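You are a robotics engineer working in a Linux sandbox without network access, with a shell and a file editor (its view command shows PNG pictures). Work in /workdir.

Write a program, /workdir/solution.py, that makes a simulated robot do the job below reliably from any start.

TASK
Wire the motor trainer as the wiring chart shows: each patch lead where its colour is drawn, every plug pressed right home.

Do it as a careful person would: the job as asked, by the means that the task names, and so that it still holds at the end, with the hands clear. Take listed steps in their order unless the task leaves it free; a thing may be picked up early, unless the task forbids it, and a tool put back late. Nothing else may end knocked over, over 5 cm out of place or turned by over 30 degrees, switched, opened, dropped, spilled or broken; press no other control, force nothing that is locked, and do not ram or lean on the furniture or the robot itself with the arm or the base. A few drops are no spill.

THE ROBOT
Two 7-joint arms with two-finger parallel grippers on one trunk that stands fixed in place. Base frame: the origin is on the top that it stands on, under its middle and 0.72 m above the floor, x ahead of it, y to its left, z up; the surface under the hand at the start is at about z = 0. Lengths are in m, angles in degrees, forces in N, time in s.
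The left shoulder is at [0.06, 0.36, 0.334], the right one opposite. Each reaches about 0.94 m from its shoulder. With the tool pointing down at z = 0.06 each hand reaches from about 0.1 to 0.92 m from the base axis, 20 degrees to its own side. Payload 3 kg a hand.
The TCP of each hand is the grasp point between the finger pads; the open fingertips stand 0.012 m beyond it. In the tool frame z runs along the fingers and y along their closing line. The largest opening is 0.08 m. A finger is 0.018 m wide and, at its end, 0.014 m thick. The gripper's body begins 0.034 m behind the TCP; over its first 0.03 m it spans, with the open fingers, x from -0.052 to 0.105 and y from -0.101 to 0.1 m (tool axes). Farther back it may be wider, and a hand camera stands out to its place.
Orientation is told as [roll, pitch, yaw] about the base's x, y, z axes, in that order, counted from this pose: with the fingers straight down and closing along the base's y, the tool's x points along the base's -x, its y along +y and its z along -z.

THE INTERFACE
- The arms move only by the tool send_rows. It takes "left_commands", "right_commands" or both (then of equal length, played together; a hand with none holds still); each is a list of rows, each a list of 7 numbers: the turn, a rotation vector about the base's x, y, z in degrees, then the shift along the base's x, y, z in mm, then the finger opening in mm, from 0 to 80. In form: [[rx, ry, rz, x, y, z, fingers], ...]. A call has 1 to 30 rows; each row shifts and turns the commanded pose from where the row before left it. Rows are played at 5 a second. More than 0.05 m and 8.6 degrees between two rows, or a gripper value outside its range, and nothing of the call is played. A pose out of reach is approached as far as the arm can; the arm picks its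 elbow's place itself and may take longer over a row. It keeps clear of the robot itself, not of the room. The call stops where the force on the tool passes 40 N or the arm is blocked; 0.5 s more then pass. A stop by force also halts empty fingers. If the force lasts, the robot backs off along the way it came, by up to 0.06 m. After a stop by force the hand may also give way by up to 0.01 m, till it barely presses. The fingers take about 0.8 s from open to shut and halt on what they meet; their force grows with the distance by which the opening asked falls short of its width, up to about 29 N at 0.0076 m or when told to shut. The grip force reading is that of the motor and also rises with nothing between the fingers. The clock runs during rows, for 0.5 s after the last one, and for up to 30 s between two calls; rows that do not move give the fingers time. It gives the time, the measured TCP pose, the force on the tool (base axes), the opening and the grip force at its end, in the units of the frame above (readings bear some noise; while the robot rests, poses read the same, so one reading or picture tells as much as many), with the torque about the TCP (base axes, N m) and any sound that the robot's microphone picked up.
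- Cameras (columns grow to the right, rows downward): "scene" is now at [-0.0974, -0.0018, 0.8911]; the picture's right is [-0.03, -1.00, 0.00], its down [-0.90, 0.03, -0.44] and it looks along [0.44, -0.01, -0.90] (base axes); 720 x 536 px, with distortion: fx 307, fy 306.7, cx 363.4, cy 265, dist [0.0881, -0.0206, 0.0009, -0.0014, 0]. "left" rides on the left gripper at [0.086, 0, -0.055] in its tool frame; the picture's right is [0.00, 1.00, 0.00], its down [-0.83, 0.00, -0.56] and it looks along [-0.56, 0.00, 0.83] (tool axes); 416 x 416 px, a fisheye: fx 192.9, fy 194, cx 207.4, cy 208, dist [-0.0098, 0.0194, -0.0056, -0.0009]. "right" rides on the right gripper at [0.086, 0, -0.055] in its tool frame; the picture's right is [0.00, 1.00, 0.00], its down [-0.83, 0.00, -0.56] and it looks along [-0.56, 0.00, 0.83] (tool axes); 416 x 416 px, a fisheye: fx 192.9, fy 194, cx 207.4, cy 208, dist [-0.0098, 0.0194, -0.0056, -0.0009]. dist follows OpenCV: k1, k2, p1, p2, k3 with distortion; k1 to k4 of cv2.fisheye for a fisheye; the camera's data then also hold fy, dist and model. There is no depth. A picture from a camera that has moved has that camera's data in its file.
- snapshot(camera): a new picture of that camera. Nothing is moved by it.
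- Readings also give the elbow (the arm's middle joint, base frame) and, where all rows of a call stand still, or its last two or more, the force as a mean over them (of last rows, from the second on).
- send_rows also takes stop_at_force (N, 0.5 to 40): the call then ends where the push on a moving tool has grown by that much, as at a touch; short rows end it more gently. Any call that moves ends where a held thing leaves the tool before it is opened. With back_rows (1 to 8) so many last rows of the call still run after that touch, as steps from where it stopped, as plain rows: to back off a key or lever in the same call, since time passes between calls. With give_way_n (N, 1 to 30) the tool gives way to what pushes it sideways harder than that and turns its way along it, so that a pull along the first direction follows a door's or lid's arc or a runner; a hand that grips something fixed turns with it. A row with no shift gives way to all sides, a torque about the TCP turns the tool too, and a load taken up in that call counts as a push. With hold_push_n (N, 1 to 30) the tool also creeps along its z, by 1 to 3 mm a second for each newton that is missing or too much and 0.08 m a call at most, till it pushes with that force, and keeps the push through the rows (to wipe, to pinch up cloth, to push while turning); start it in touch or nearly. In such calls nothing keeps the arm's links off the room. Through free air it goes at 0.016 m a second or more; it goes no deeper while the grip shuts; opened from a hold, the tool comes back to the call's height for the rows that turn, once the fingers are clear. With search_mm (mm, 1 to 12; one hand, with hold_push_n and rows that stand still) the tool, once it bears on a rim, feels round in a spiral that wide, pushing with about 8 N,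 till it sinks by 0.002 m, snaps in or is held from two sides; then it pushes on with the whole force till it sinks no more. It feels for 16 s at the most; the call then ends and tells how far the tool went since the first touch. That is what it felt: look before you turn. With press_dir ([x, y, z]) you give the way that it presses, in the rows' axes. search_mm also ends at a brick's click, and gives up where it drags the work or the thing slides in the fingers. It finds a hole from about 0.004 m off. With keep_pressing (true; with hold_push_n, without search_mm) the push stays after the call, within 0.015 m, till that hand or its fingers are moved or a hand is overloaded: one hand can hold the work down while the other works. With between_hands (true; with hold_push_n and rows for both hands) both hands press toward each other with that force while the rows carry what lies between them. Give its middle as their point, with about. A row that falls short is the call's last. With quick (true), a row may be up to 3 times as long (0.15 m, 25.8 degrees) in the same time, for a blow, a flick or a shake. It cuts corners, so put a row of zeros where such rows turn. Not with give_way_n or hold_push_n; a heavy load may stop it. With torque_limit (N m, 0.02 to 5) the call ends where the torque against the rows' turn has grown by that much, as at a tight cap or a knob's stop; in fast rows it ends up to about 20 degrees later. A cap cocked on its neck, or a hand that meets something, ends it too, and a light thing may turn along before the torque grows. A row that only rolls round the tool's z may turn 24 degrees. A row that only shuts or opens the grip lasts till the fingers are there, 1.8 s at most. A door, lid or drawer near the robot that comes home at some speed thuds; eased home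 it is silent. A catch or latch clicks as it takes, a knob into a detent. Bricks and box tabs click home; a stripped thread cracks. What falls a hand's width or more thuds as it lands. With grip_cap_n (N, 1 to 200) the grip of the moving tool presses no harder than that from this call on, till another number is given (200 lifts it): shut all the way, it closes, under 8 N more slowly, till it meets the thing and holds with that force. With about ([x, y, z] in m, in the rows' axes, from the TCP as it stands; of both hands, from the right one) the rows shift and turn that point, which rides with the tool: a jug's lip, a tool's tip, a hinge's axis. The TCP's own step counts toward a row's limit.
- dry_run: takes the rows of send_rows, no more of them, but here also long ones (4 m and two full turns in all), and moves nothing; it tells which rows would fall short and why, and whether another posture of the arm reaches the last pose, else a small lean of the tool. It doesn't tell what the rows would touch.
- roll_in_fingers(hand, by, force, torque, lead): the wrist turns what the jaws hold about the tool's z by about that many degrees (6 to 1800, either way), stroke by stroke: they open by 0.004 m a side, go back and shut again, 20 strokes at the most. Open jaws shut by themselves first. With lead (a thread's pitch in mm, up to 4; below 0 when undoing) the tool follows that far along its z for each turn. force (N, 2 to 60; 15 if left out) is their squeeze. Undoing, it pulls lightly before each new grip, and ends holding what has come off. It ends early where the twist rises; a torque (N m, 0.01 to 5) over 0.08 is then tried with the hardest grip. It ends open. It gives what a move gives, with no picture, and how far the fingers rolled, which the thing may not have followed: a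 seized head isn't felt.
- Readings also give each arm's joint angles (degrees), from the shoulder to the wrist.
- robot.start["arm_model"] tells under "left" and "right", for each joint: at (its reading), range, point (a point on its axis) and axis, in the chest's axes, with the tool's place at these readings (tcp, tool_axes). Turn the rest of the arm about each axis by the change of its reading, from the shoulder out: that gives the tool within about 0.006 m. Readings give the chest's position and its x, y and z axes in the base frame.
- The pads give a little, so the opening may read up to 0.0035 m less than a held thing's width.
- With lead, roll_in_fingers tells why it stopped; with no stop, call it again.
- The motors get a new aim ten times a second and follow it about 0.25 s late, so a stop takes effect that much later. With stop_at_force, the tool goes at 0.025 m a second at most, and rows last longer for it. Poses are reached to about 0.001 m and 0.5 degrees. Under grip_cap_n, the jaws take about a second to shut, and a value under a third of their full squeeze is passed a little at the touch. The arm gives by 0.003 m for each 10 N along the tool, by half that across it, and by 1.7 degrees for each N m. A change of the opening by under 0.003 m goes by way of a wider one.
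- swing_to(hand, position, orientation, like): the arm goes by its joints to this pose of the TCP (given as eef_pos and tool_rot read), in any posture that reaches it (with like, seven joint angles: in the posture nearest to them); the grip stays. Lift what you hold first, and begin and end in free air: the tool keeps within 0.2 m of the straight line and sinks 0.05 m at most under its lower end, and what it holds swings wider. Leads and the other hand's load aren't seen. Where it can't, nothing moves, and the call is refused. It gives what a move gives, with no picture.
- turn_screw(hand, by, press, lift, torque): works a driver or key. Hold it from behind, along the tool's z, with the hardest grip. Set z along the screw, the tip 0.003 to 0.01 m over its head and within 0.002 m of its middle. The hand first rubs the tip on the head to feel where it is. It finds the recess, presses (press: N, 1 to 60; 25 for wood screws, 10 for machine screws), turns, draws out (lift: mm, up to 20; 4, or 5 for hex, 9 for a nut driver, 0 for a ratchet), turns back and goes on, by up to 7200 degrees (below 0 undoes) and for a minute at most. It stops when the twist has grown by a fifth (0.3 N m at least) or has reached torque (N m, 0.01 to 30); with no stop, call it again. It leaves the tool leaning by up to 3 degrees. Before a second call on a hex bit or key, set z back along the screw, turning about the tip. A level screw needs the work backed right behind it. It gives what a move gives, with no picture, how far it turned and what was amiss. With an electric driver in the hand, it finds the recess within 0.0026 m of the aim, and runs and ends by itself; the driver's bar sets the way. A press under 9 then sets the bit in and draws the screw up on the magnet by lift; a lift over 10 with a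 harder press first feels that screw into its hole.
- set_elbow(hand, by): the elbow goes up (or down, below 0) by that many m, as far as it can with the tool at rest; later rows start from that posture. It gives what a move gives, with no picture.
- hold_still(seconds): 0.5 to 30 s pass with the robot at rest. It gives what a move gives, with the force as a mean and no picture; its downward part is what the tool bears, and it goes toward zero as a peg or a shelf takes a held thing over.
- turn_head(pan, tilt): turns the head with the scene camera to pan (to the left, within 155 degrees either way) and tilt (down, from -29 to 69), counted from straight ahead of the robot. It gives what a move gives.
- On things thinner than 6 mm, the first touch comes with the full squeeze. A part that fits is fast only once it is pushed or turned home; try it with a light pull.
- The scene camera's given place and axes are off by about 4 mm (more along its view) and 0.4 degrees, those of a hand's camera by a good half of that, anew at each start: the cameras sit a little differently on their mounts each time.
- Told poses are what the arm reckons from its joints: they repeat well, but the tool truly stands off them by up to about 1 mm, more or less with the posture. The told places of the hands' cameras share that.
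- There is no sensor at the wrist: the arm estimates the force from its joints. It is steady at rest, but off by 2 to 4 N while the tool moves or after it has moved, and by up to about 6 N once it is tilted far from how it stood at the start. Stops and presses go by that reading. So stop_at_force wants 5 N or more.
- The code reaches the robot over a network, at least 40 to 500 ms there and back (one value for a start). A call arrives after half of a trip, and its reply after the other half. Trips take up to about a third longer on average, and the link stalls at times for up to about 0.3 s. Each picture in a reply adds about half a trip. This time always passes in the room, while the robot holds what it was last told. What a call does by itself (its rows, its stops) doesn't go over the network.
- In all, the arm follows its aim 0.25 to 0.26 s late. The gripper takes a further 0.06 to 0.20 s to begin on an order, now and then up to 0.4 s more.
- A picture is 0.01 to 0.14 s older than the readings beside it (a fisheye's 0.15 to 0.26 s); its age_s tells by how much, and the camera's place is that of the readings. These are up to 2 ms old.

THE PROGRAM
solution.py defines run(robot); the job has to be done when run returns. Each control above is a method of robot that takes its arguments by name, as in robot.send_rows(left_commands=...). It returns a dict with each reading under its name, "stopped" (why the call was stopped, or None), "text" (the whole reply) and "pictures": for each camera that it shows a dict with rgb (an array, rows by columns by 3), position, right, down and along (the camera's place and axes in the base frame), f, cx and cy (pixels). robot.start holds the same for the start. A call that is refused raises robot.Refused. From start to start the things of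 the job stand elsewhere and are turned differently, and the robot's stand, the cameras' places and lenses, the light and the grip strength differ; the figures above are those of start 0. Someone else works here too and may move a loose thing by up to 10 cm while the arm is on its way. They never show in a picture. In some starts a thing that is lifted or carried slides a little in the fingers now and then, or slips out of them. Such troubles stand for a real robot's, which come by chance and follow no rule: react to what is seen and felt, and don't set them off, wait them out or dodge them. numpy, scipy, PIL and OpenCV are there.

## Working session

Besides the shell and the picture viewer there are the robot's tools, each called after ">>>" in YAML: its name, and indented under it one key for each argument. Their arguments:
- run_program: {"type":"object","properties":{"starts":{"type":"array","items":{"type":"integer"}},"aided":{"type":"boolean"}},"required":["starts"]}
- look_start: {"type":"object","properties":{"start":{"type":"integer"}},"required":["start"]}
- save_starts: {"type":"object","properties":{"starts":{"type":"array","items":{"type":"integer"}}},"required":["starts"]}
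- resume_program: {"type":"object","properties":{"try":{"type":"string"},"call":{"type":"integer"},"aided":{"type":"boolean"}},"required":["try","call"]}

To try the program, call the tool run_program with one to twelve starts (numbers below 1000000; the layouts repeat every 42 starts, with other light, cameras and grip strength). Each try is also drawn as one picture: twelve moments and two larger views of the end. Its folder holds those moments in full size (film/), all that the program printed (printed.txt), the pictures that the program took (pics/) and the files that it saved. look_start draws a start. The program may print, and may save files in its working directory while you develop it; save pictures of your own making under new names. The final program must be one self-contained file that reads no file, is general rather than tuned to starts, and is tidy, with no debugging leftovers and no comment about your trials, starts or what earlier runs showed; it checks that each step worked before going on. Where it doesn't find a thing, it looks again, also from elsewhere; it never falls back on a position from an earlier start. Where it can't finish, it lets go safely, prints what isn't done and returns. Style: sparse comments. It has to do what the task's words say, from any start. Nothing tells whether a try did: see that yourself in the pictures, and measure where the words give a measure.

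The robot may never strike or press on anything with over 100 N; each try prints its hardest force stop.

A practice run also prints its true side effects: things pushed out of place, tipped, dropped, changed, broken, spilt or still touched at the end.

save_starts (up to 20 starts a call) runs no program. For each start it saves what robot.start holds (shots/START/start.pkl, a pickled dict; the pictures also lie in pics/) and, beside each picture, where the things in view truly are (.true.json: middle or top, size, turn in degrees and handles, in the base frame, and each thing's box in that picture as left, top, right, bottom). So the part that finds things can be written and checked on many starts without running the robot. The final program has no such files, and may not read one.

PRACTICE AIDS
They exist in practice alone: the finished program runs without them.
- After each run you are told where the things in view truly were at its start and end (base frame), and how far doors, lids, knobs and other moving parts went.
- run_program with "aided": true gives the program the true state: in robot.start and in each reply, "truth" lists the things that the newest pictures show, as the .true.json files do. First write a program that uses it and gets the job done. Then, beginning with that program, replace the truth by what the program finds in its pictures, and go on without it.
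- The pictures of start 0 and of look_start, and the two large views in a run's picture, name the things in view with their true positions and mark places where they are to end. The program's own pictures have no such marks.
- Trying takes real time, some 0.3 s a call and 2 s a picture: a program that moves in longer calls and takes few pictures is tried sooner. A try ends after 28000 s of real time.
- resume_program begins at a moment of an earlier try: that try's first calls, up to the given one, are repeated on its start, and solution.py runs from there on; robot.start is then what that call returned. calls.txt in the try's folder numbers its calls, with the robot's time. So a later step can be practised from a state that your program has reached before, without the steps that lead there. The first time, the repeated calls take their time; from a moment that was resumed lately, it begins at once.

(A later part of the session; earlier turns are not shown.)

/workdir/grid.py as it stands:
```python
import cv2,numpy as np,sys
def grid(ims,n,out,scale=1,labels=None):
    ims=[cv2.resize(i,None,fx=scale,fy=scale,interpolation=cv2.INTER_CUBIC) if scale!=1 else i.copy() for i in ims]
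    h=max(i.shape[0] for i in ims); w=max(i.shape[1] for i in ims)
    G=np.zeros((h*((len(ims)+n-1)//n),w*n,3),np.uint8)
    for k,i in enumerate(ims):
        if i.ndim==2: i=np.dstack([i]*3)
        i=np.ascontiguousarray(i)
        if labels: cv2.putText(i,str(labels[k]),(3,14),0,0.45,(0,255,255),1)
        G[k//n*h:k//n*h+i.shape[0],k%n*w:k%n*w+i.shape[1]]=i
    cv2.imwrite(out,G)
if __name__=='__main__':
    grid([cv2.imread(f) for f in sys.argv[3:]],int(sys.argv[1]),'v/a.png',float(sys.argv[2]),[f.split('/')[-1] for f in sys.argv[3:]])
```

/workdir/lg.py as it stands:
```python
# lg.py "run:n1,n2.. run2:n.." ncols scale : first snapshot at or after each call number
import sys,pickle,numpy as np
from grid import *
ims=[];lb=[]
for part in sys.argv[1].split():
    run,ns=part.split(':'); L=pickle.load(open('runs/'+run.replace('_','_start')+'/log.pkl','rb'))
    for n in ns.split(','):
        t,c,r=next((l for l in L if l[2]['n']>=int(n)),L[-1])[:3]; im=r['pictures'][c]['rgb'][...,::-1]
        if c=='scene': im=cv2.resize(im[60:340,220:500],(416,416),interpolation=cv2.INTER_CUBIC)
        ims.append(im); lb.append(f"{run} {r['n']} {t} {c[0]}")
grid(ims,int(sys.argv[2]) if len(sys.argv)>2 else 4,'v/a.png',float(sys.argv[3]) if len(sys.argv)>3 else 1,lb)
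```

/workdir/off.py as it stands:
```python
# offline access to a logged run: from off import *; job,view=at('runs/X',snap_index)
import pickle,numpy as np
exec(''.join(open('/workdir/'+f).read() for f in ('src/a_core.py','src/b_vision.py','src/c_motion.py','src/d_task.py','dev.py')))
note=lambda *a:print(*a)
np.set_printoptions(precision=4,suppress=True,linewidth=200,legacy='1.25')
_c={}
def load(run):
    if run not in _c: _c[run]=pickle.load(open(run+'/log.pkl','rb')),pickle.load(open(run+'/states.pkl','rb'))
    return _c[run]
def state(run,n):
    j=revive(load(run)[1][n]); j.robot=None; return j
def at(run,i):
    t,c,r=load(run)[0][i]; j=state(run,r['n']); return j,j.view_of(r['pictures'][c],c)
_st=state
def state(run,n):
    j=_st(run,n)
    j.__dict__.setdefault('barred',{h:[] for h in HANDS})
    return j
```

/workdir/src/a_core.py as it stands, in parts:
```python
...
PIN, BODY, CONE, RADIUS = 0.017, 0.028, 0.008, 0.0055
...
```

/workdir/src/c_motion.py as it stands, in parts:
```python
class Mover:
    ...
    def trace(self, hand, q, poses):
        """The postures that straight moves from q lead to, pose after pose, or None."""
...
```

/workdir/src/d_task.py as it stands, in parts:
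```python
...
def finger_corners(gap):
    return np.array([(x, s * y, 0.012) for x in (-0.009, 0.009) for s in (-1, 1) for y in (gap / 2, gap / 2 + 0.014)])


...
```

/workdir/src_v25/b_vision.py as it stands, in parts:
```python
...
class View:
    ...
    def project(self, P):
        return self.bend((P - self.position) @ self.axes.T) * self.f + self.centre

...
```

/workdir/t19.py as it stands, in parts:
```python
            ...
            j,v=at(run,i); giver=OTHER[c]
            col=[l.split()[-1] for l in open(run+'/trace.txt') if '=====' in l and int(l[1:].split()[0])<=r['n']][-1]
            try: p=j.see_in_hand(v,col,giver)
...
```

View /workdir/v/a.png

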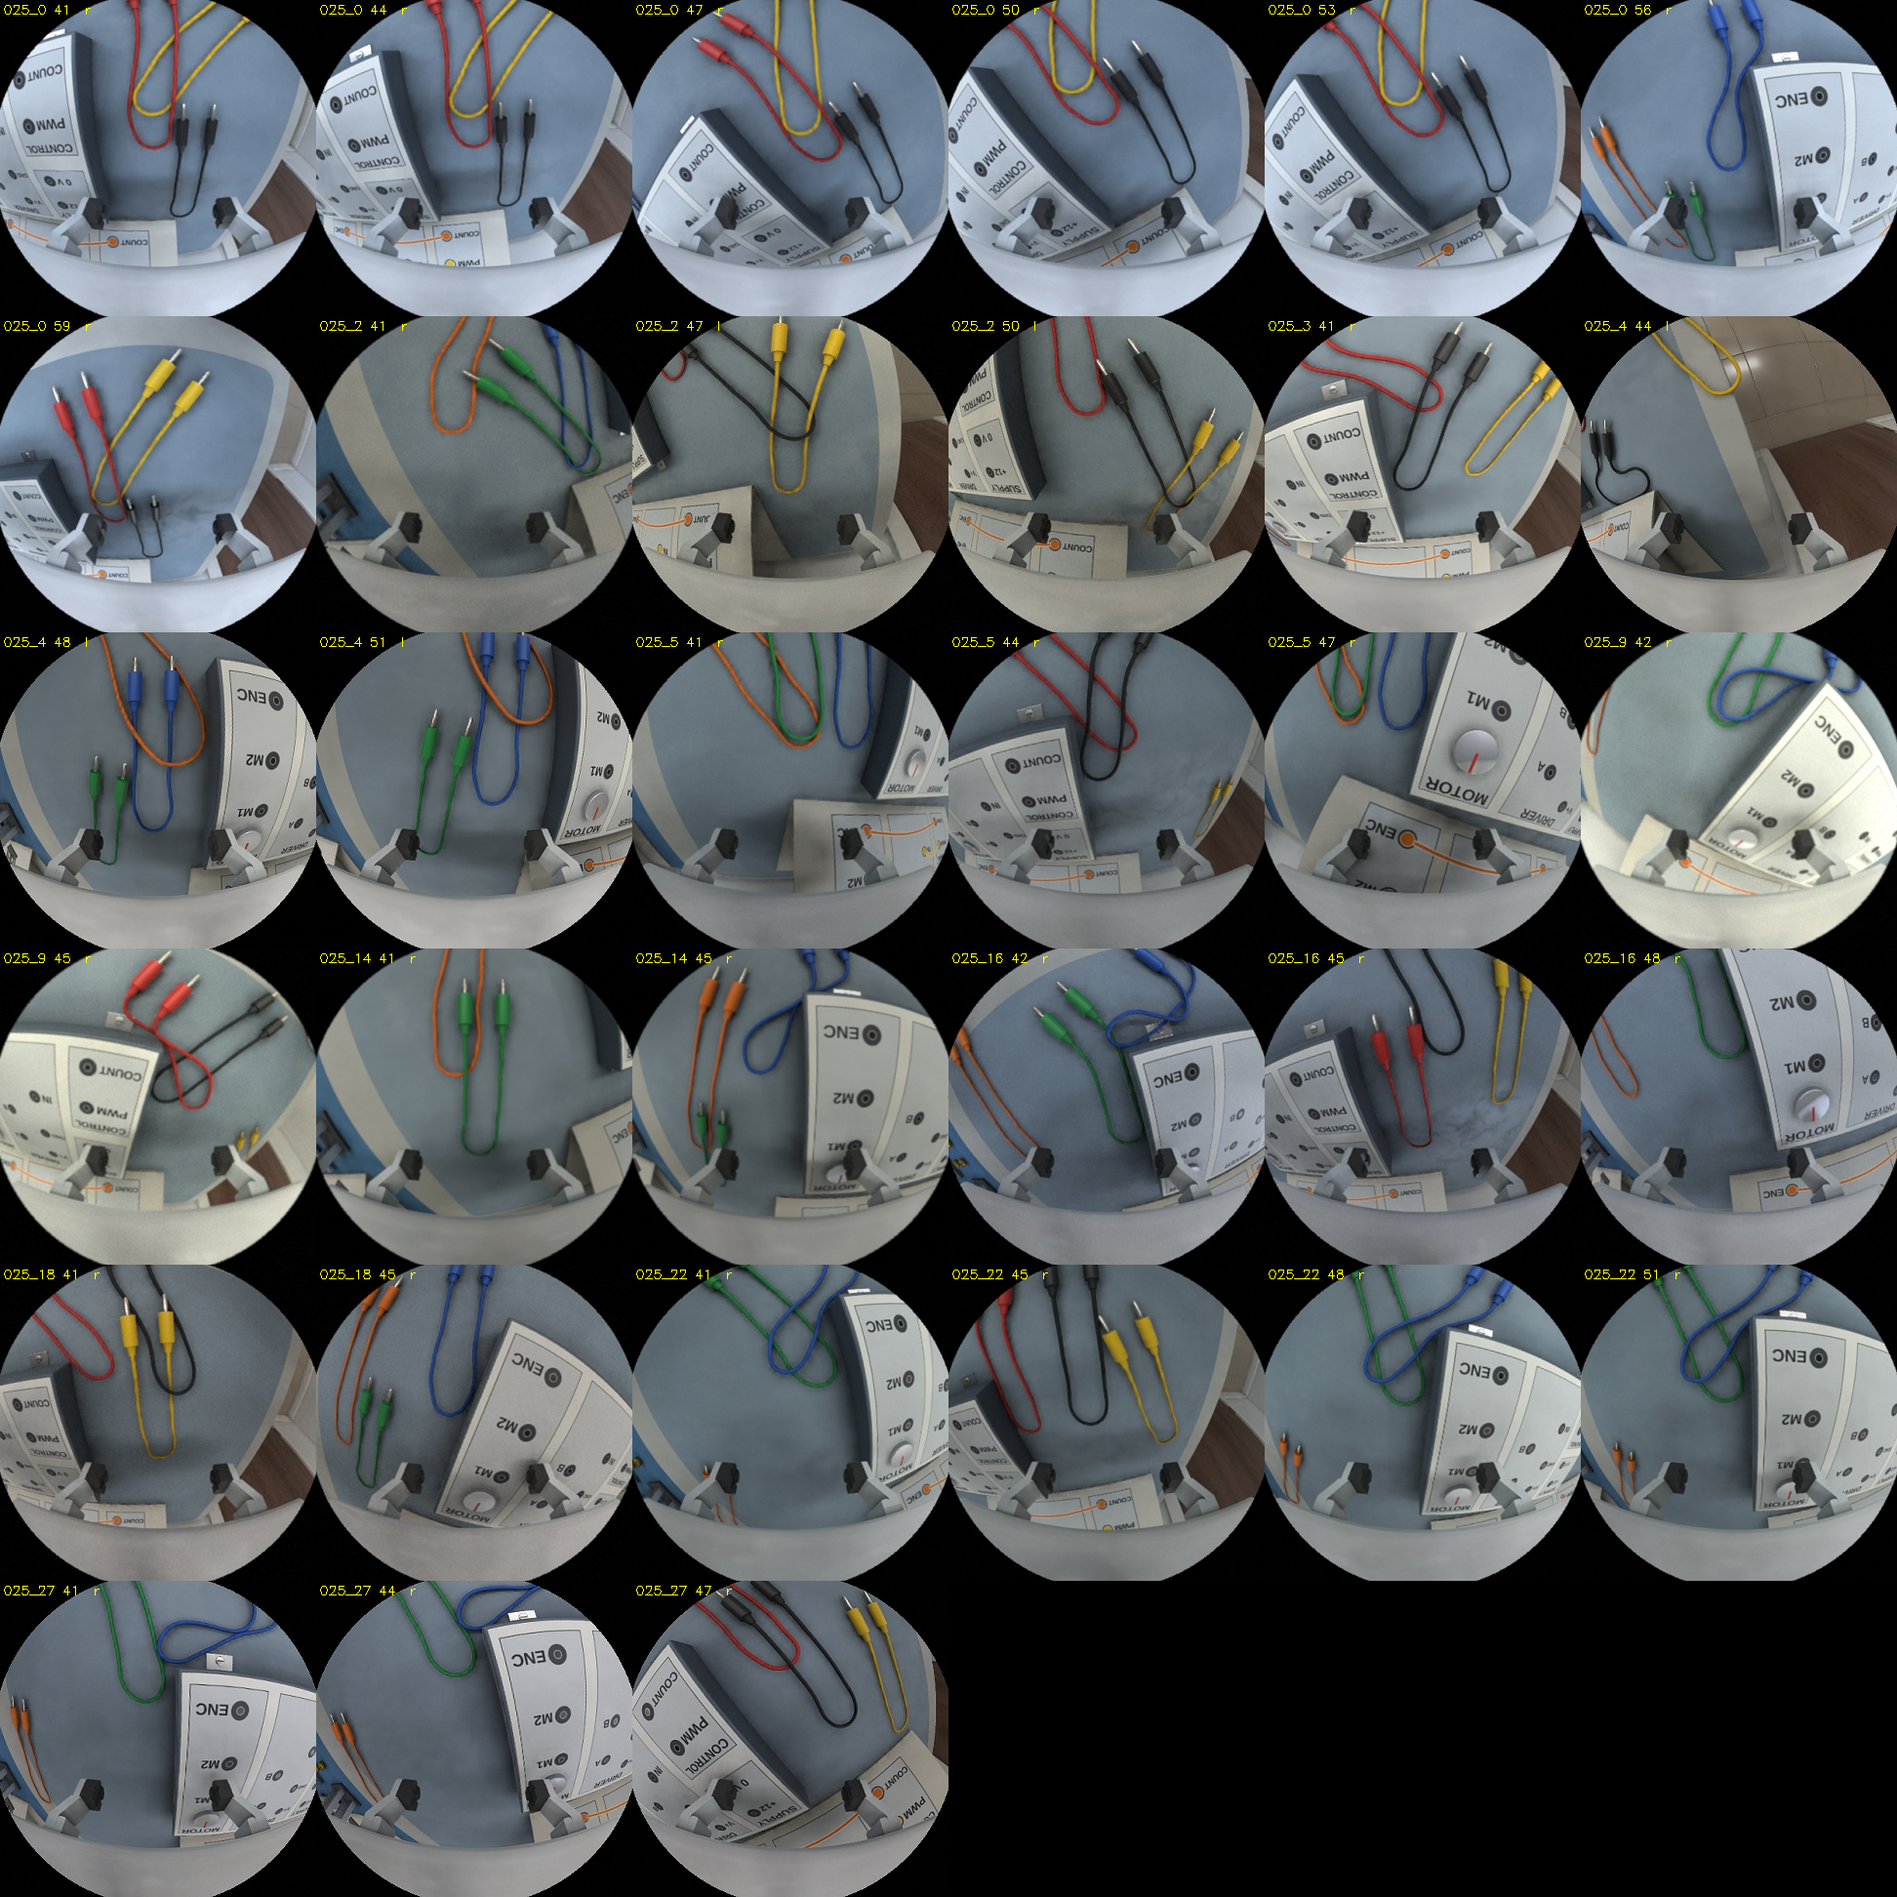

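```bash
cd /workdir && for s in 5 9 2; do grep -B14 "TROUBLE the black plug is not where\|TROUBLE the black lead cannot" runs/025_start$s/trace.txt | grep "\] black \[\|TROUBLE" | sed -e 's/array//g' -e 's/ [0-9]*s [0-9]*r//' -e 's/  */ /g'| cut -c1-170 | sed "s/^/$s /" | uniq | head -18; done; cat > t21.py <<'EOF'
# t21.py colour run:n ... : last survey picture at call n with found plugs drawn
from off import *
import sys
from grid import grid
col=sys.argv[1]; ims=[];lb=[]
for a in sys.argv[2:]:
    run,n=a.split(':'); run='runs/'+run.replace('_','_start'); L=load(run)[0]
    i=max(k for k,l in enumerate(L) if l[2]['n']<=int(n))
    line=[l for l in open(run+'/trace.txt') if l.startswith('[%s '%n) and '] %s ['%col in l]
    ps=eval(line[0].split('] %s '%col)[1].rsplit(']',1)[0].replace('array','np.array')+']') if line else []
    for k in (i-1,i):
        j,v=at(run,k); im=np.ascontiguousarray(v.rgb[...,::-1].astype(np.uint8))
        for f,u,s in ps:
            a_,b_=v.project(np.array([f,f-BODY*u])).round().astype(int); cv2.line(im,tuple(a_),tuple(b_),(255,0,255),1); cv2.circle(im,tuple(a_),3,(0,255,255),1)
        ims.append(im); lb.append(a+' %d'%k)
grid(ims,4,'v/a.png',1,lb)
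EOF
```

```text
5 [627] black [(([0.3179, 0.0832, 0.0424]), ([-0.9974, 0.0193, 0.0696]), 0.7), (([0.2962, 0.1782, 0.0058]), ([-1. , -0.0069, -0.0026]), 0.68)] set()
5 [637] TROUBLE the black lead cannot be taken anywhere
5 [825] black [(([0.3595, 0.2017, 0.011 ]), ([ 0.2364, 0.97 , -0.0566]), 0.57)] set()
5 [828] TROUBLE the black plug is not where it was
5 [836] black [(([0.3587, 0.2082, 0.0056]), ([0.4674, 0.8841, 0.0016]), 0.75)] set()
5 [839] TROUBLE the black plug is not where it was
5 [850] black [(([0.3579, 0.2063, 0.0059]), ([0.3772, 0.9261, 0.01 ]), 0.74)] set()
5 [853] TROUBLE the black plug is not where it was
5 [917] black [(([0.4267, 0.077 , 0.0405]), ([ 0.9145, 0.4044, -0.0102]), 0.57)] {'red'}
5 [926] TROUBLE the black plug is not where it was
5 [934] black [(([0.3591, 0.2146, 0.0055]), ([ 0.4367, 0.8996, -0.0013]), 0.59)] {'red'}
5 [940] TROUBLE the black plug is not where it was
5 [966] black [(([ 0.0783, -0.0231, 0.1034]), ([ 0.0381, -0.9993, -0.0041]), 0.52)] {'red'}
5 [974] TROUBLE the black plug is not where it was
9 [283] black [(([0.367 , 0.1883, 0.0056]), ([-0.9055, 0.4242, -0.0095]), 0.57)] set()
9 [291] TROUBLE the black plug is not where it was
9 [520] black [(([0.3413, 0.1776, 0.0218]), ([-0.7762, -0.2107, 0.5942]), 0.56)] set()
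9 [524] TROUBLE the black plug is not where it was
9 [532] black [(([0.3357, 0.1865, 0.0055]), ([-0.8819, 0.4715, -0.0013]), 0.62)] set()
9 [535] TROUBLE the black plug is not where it was
2 [318] black [(([0.3392, 0.2549, 0.0073]), ([-0.8706, -0.4879, 0.0631]), 0.58), (([ 0.3735, -0.3142, 0.0875]), ([ 0.9934, -0.1146, -0.0089]), 0.47)] {'yellow', 'green', 'r
2 [321] TROUBLE the black plug is not where it was
2 [329] black [(([0.3566, 0.2288, 0.0056]), ([-0.8983, -0.4395, 0.0018]), 0.74), (([0.3406, 0.2556, 0.0055]), ([-0.8951, -0.4457, -0.0113]), 0.73)] {'yellow', 'green', 'red
2 [337] TROUBLE the black plug is not where it was
2 [346] black [(([0.3567, 0.2287, 0.0058]), ([-0.9001, -0.4357, 0.0023]), 0.76), (([0.3409, 0.2554, 0.0057]), ([-0.869 , -0.4947, -0.0062]), 0.68)] {'yellow', 'green', 'red
2 [352] TROUBLE the black plug is not where it was
2 [481] black [(([0.3439, 0.2381, 0.0056]), ([-0.9744, -0.2241, -0.0195]), 0.66), (([0.3732, 0.1771, 0.0099]), ([-0.9574, -0.2427, 0.1566]), 0.63)] {'yellow'}
2 [488] TROUBLE the black plug is not where it was
```

```bash
cd /workdir && python3 t21.py black 025_5:627 025_5:836 025_9:283 025_9:532 025_2:329 025_5:966 && cp v/a.png v/b.png && python3 lg.py "025_5:839,853 025_9:291,535 025_2:337,352" 6 0.7 && python3 -c "
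import cv2,numpy as np
a=cv2.imread('v/b.png');b=cv2.imread('v/a.png');b=cv2.resize(b,(a.shape[1],b.shape[0]*a.shape[1]//b.shape[1]));cv2.imwrite('v/a.png',np.vstack([a,b]))"
```

```text
(no output)
```

View /workdir/v/a.png

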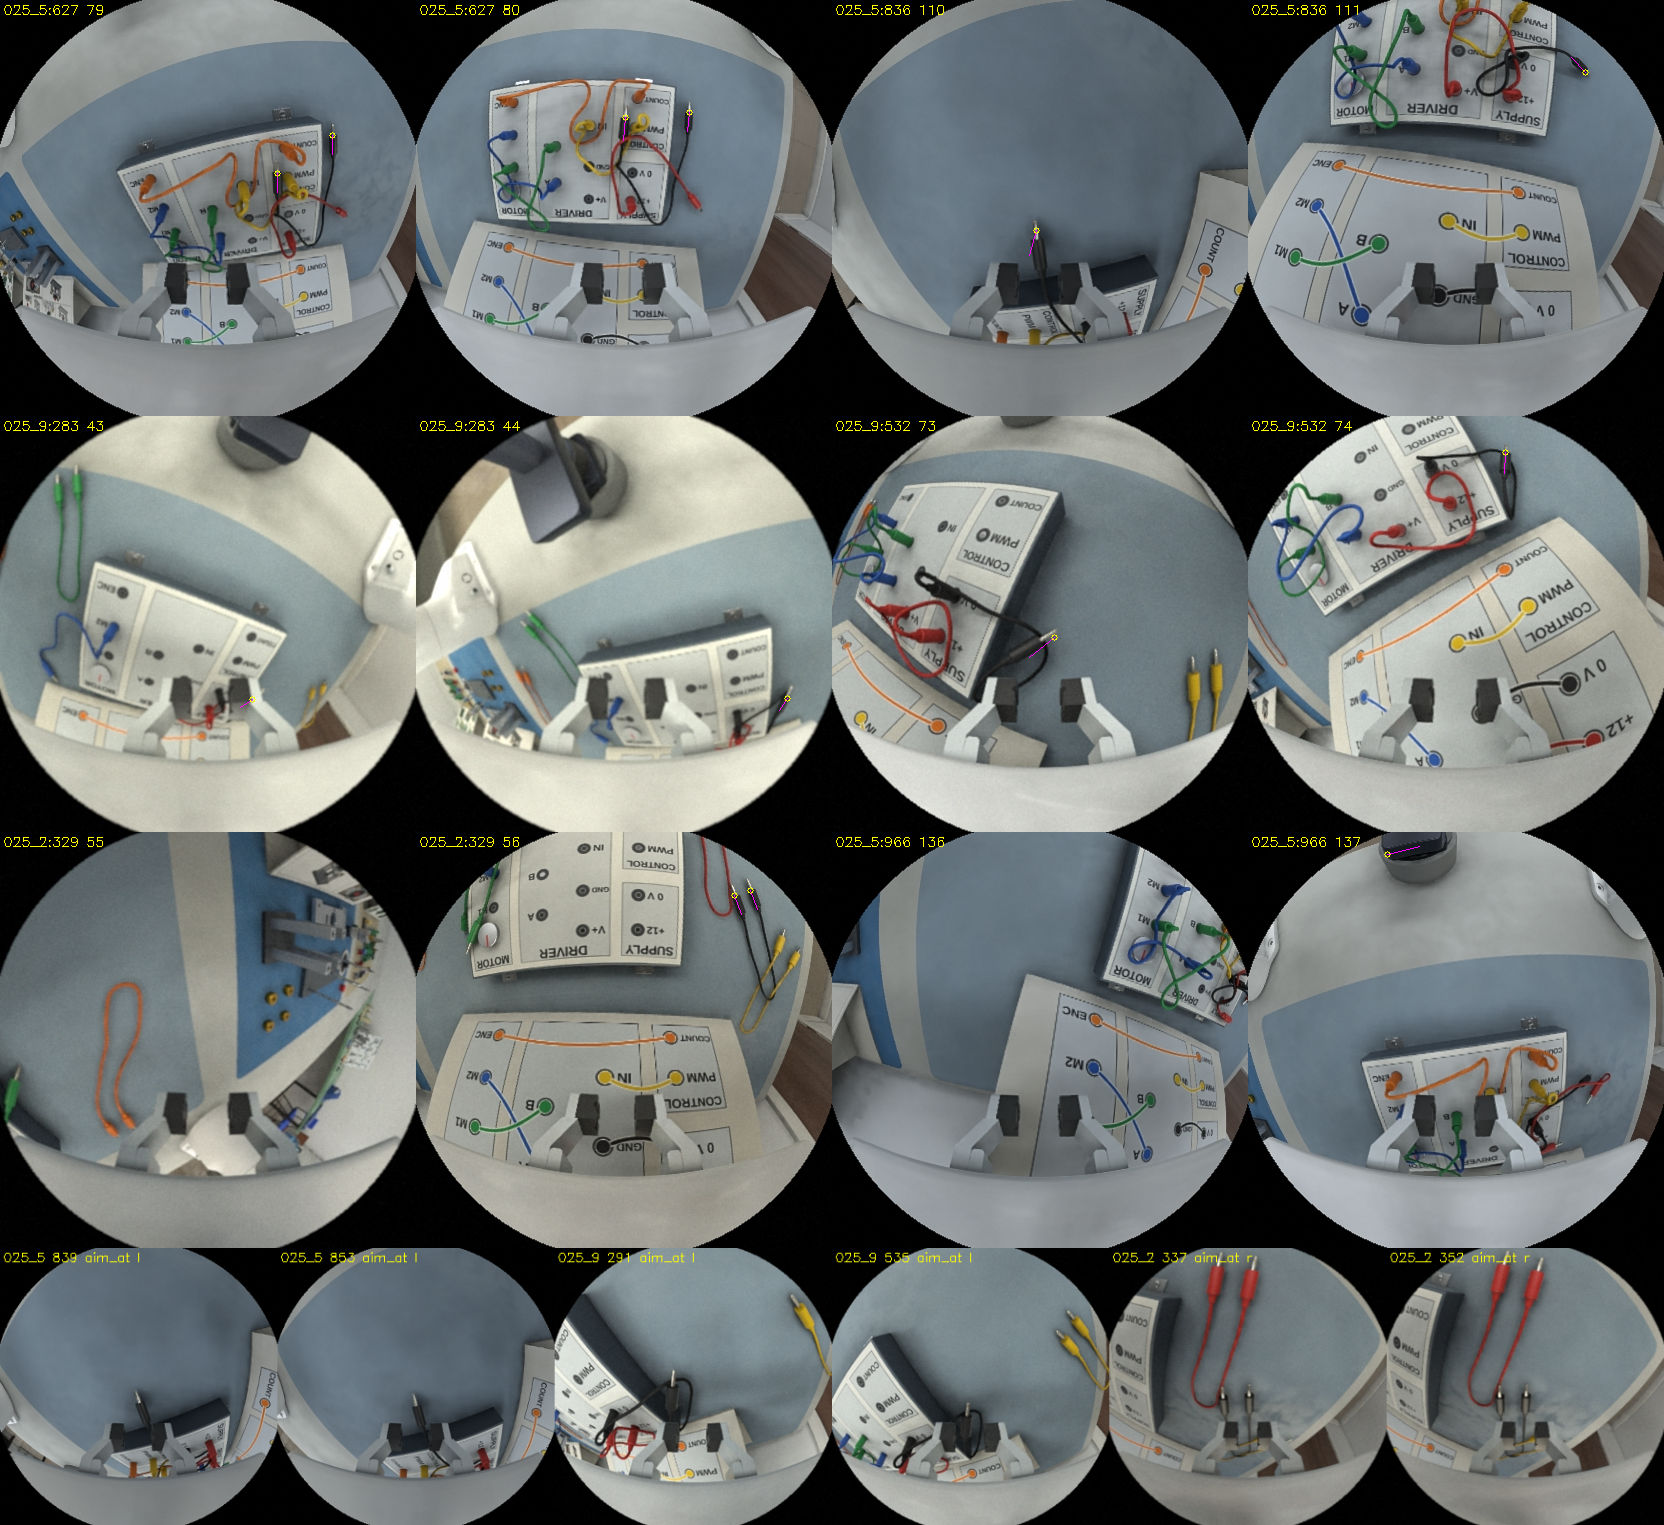

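```bash
cd /workdir && ls && wc -l src/*.py dev.py && cat build.sh
```

```text
__pycache__
base.py
build.sh
cal.py
ch.py
col.py
dev.py
e.py
e1.py
e2.py
e3.py
e4.py
e5.py
e6.py
e7.py
e8.py
e9.py
ed.py
grid.py
k1.py
k2.py
kin.py
lg.py
lib0.py
mont.py
off.py
p1.py
p2.py
pics
runs
shots
solution.py
src
src_v16
src_v21
src_v25
start0
t1.py
t10.py
t11.py
t12.py
t13.py
t14.py
t15.py
t16.py
t17.py
t18.py
t19.py
t2.py
t20.py
t21.py
t3.py
t4.py
t5.py
t6.py
t7.py
t8.py
t9.py
tr.sh
tri.py
v
  249 src/a_core.py
  464 src/b_vision.py
  233 src/c_motion.py
  857 src/d_task.py
  114 dev.py
 1917 total
#!/bin/sh
# build.sh [run call]
cd /workdir; cat src/a_core.py src/b_vision.py src/c_motion.py src/d_task.py dev.py > solution.py
if [ -n "$1" ]; then python3 -c "
import pickle,base64,sys
s=pickle.load(open('$1/states.pkl','rb'))[$2]
print('RESUME =',repr(($2,base64.b64encode(s).decode())))" >> solution.py; fi
python3 -m py_compile solution.py
```

```bash
cd /workdir && cat src/a_core.py
```

```text
"""Wires the motor trainer as its chart shows.

The plugs lie flat and have to go in upright: one hand picks a plug up by its
pin, the other takes it over by the body and presses it into its socket.
"""
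from collections import namedtuple
from contextlib import suppress
from itertools import product

import cv2
import numpy as np
from scipy.optimize import least_squares, linear_sum_assignment
from scipy.spatial.transform import Rotation

X, Y, Z = np.eye(3)
DOWN = np.diag([-1.0, 1.0, -1.0])
HANDS = ("left", "right")
OTHER = {"left": "right", "right": "left"}

# The trainer's face, measured from its middle (x away from the robot, y to the left).
SOCKETS = {
    "+12": (0.0601, 0.0780), "0 V": (0.0221, 0.0779), "PWM": (-0.0360, 0.0777),
    "COUNT": (-0.0739, 0.0776), "V+": (0.0603, 0.0220), "GND": (0.0163, 0.0218),
    "IN": (-0.0357, 0.0216), "A": (0.0384, -0.0221), "B": (-0.0095, -0.0222),
    "M1": (0.0167, -0.0841), "M2": (-0.0272, -0.0843), "ENC": (-0.0712, -0.0845),
}
NAMES = list(SOCKETS)
LAYOUT = np.array(list(SOCKETS.values()))
SOCKET_TOP, RING_TOP = 0.035, 0.0365
TRAINER_HALF = np.array([0.098, 0.129, 0.035])
ROTOR = np.array([0.050, -0.092])

# The chart repeats the face, enlarged, on a leaning board.
CHART_LEAN, CHART_SCALE, CHART_MIDDLE, CHART_HEIGHT, CHART_WIDTH = 30.0, 1.4, 0.139, 0.303, 0.424

# Hue and saturation of the leads' colours, with the trainer's face taken as white.
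HUES = {"red": (0, 0.66), "orange": (22, 0.68), "yellow": (47, 0.64), "green": (137, 0.52), "blue": (-137, 0.58)}
COLOURS = [*HUES, "black"]

# A plug, measured from the front face of its body.
PIN, BODY, CONE, RADIUS = 0.017, 0.028, 0.008, 0.0055
PIN_FELT, CORD = 0.016, 0.27


class Trouble(Exception):
    """A step did not work out."""


def unit(v):
    v = np.asarray(v, float)
    return v / (np.linalg.norm(v, axis=-1, keepdims=True) + 1e-12)


def norm(v):
    return np.linalg.norm(v, axis=-1)


def turn(axis, degrees):
    return Rotation.from_rotvec(unit(axis) * np.radians(degrees)).as_matrix()


def frame(z, x):
    z = unit(z)
    x = unit(x - z * (x @ z))
    return np.array([x, np.cross(z, x), z]).T


def from_rpy(angles):
    return Rotation.from_euler("xyz", angles, degrees=True).as_matrix() @ DOWN


def angle_between(A, B):
    trace = np.einsum("...ij,...ij->...", A, B)
    return np.degrees(np.arccos(np.clip((trace - 1) / 2, -1, 1)))


def heading(degrees):
    return turn(Z, degrees) @ X


def box_distance(P, low, high):
    d = np.maximum(np.asarray(low) - P, P - np.asarray(high))
    return norm(np.maximum(d, 0)) + np.minimum(d.max(-1), 0)


def post_distance(P, xy, top):
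    return np.hypot(norm(P[..., :2] - xy), np.maximum(P[..., 2] - top, 0))


def hand_spheres(gap):
    """Spheres (x, y, z, radius) that fill the gripper, in the tool frame."""
    s = [(x, y, -0.047, 0.013) for x in (-0.008, 0.008) for y in np.linspace(-0.088, 0.088, 11)]
    s += [(0, y, -0.075, 0.031) for y in np.linspace(-0.072, 0.072, 5)]
    s += [(-0.038, y, z, 0.015) for y in (-0.008, 0.008) for z in (-0.053, -0.078)]
    s += [(0.086, 0, -0.055, 0.021), (0.06, 0, -0.085, 0.014)]
    s += [(0, 0, -0.13, 0.047), (0, 0.055, -0.135, 0.027), (0, -0.055, -0.135, 0.027)]
    for side in (-1, 1):
        s += [(x, side * (gap / 2 + 0.017), -0.026, 0.009) for x in (-0.003, 0.003)]
        s += [(x, side * (gap / 2 + 0.011), -0.011, 0.007) for x in (-0.003, 0.003)]
        s += [(x, side * (gap / 2 + y), z, 0.004)
              for x in (-0.005, 0.005) for y in (0.004, 0.010) for z in (0.0, 0.008)]
    return np.array(s)


class Arm:
    """Kinematics of one arm, for many postures at once."""

    def __init__(self, start, hand):
        model = start["arm_model"][hand]
        chest = np.array(start["chest position"])
        axes = np.array(start["chest axes"])
        self.q0 = np.radians(model["at"])
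        self.limits = np.radians(model["range"])
        self.mid = self.limits.mean(1)
        self.half = self.limits[:, 1] - self.mid
        self.points = np.array(model["point"]) @ axes + chest
        self.axes = unit(np.array(model["axis"]) @ axes)
        self.tcp = np.array(model["tcp"]) @ axes + chest
        self.tool = (np.array(model["tool_axes"]) @ axes).T
        self.cross = np.array([np.cross(np.eye(3), a) for a in self.axes])
        self.inward = -np.sign(self.points[0, 1])
        self.seeds = np.radians([[q1, q2, q3, 140, q5, 40, 0]
                                 for q1, q2, q3 in ((25, 10, 20), (-25, 35, 75))
                                 for q5 in (-70, 10, 100)])

    def fk(self, Q):
        n = len(Q)
        R, t = np.tile(np.eye(3), (n, 1, 1)), np.zeros((n, 3))
        points, axes = np.empty((n, 7, 3)), np.empty((n, 7, 3))
        for i, K in enumerate(self.cross):
            points[:, i] = R @ self.points[i] + t
            axes[:, i] = R @ self.axes[i]
            d = (Q[:, i] - self.q0[i])[:, None, None]
            R = R @ (np.eye(3) + np.sin(d) * K + (1 - np.cos(d)) * (K @ K))
            t = points[:, i] - R @ self.points[i]
        return R @ self.tcp + t, R @ self.tool, points, axes

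    def ik(self, p, R, Q, steps=24, relax=True):
        """Postures for poses (p, R) from seeds Q, and their margin to the joint limits in degrees."""
        Q = np.array(Q, float)
        for step in range(steps):
            tcp, tool, points, axes = self.fk(Q)
            z = tool[:, :, 2]
            error = np.hstack([p - tcp, 0.3 * (R[:, :, 2] - z)])
            J = np.concatenate([np.cross(axes, tcp[:, None] - points),
                                0.3 * np.cross(axes, z[:, None])], 2)[:, :6]
            drift = np.zeros((len(Q), 6))
            if relax and step < steps - 5:
                u = ((Q - self.mid) / self.half)[:, :6]
                drift = -0.8 * u ** 7 - 0.25 * u * [1, 0.3, 1, 0, 0.3, 0]
            rest = error - np.einsum("nij,ni->nj", J, drift)
            G = np.swapaxes(J, 1, 2) @ J + 1e-4 * np.eye(6)
            dq = drift + (J @ np.linalg.solve(G, rest[..., None]))[..., 0]
            dq *= np.minimum(1, 0.4 / (np.abs(dq).max(1, keepdims=True) + 1e-9))
            Q[:, :6] = np.clip(Q[:, :6] + dq, *self.limits[:6].T)
        tcp, tool, _, axes = self.fk(Q)
        have, want = tool[:, :, 0], R[:, :, 0]
        roll = np.arctan2((np.cross(have, want) * axes[:, 6]).sum(1), (have * want).sum(1))
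        Q[:, 6] = (Q[:, 6] + roll - self.mid[6] + np.pi) % (2 * np.pi) - np.pi + self.mid[6]
        margin = np.degrees((self.half - np.abs(Q - self.mid)).min(1))
        missed = norm(p - tcp) + 0.3 * norm(R[:, :, 2] - tool[:, :, 2]) > 0.002
        return Q, np.where(missed, -90.0, margin)

    def spheres(self, Q, gap):
        """Centres and radii of spheres round the gripper and then round the links."""
        tcp, tool, points, axes = self.fk(Q)
        hand = hand_spheres(gap)
        shoulder, elbow, wrist = points[:, 1], points[:, 3], points[:, 5]
        upper, z = unit(points[:, 2] - shoulder), tool[:, :, 2]
        fore = axes[:, 4] * np.sign(((wrist - elbow) * axes[:, 4]).sum(1))[:, None]
        a, b, c = (self.inward * axes[:, i] for i in (1, 3, 5))
        links = [(tcp - 0.18 * z, 0.05), (tcp - 0.24 * z, 0.047), (wrist, 0.055), (wrist + 0.075 * c, 0.054),
                 (wrist - 0.08 * fore + 0.08 * c, 0.04), (wrist - 0.16 * fore + 0.05 * c, 0.05),
                 (wrist - 0.24 * fore, 0.06), (wrist - 0.31 * fore, 0.06), (elbow + 0.055 * b, 0.068),
                 (elbow - 0.05 * b, 0.06), (shoulder + 0.19 * upper, 0.065), (shoulder + 0.1 * upper, 0.067),
                 (shoulder + 0.082 * a + 0.01 * Z, 0.068), (shoulder - 0.07 * a, 0.065)]
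        centres = np.concatenate([tcp[:, None] + hand[:, :3] @ np.swapaxes(tool, 1, 2),
                                  np.stack([centre for centre, _ in links], 1)], 1)
        return centres, np.r_[hand[:, 3], [radius for _, radius in links]]

    def awkwardness(self, Q):
        tcp, _, points, axes = self.fk(Q)
        J = np.concatenate([np.cross(axes, tcp[:, None] - points), 0.3 * axes], 2)
        weakest = np.sqrt(np.abs(np.linalg.eigvalsh(np.swapaxes(J, 1, 2) @ J)[:, 0]))
        margin = np.degrees(self.half - np.abs(Q - self.mid))
        tight = (np.maximum(1 - margin / [30, 30, 30, 18, 30, 35, 25], 0) ** 2).sum(1)
        twisted = np.maximum(np.abs(Q[:, 2]) - 0.5, 0)
        return 2 * tight + np.maximum(1 - weakest / 0.05, 0) * 2 + np.maximum(0.55 - points[:, 3, 2], 0) * 5 + twisted


N_HAND = len(hand_spheres(0))
FINGERS = np.arange(N_HAND) >= N_HAND - 24
MARKS = [0, 10, 31]


class Room:
    """What stands in the arms' way."""

    def __init__(self, bases):
        self.bases = bases
        self.trainer = None
        self.chart = None
        self.filled = {}

    def on_trainer(self, xy, z=SOCKET_TOP):
        xy = np.asarray(xy, float)
        flat = np.concatenate([xy, np.zeros_like(xy[..., :1])], -1)
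        return flat @ turn(Z, self.trainer[2]).T + [*self.trainer[:2], z]

    def socket(self, name):
        return self.on_trainer(SOCKETS[name])

    def in_trainer_frame(self, P):
        return (P - [*self.trainer[:2], 0]) @ turn(Z, self.trainer[2])

    def trainer_distance(self, P):
        return box_distance(self.in_trainer_frame(P), -TRAINER_HALF, TRAINER_HALF)

    def chart_frame(self):
        """The middle of the chart's foot, and its axes: up the face, to the left, out of the face."""
        return np.array([*self.chart[:2], 0]), turn(Z, self.chart[2]) @ turn(Y, CHART_LEAN - 90)

    def chart_distance(self, P):
        foot, axes = self.chart_frame()
        half = CHART_WIDTH / 2
        return box_distance((P - foot) @ axes, (-0.01, -half, -0.2), (CHART_HEIGHT, half, 0))

    def reserve(self, P):
        """Distance from what needs a wider berth: the chart, and the zones that the robot keeps round its bases."""
        zones = [post_distance(P, base[:2], 0.13) - 0.108 for base in self.bases]
        return np.min(zones + ([] if self.chart is None else [self.chart_distance(P) - 0.008]), 0)

    def distance(self, P, skip=None):
        """Distance from the fixed things other than the table top."""
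        d = np.minimum(0.74 - P[..., 0], box_distance(P, (0.15, -2, -1), (1, -0.45, 0.17)))
        d = np.minimum(d, box_distance(P, (0.5, -2, -1), (1, -0.45, 0.32)))
        d = np.minimum(d, box_distance(P, (-0.06, -0.04, 0), (0.062, 0.04, 0.16)))
        d = np.minimum(d, box_distance(P, (-0.15, -0.035, 0), (0.03, 0.035, 1.0)))
        for base in self.bases:
            d = np.minimum(d, post_distance(P, base[:2], 0.26) - 0.072)
        if self.chart is not None:
            d = np.minimum(d, self.chart_distance(P))
        if self.trainer is not None:
            d = np.minimum(d, self.trainer_distance(P))
            d = np.minimum(d, post_distance(P, self.on_trainer(ROTOR)[:2], 0.042) - 0.018)
            for name in self.filled:
                if name != skip:
                    d = np.minimum(d, post_distance(P, self.socket(name)[:2], SOCKET_TOP + 0.032) - RADIUS)
        return d
```

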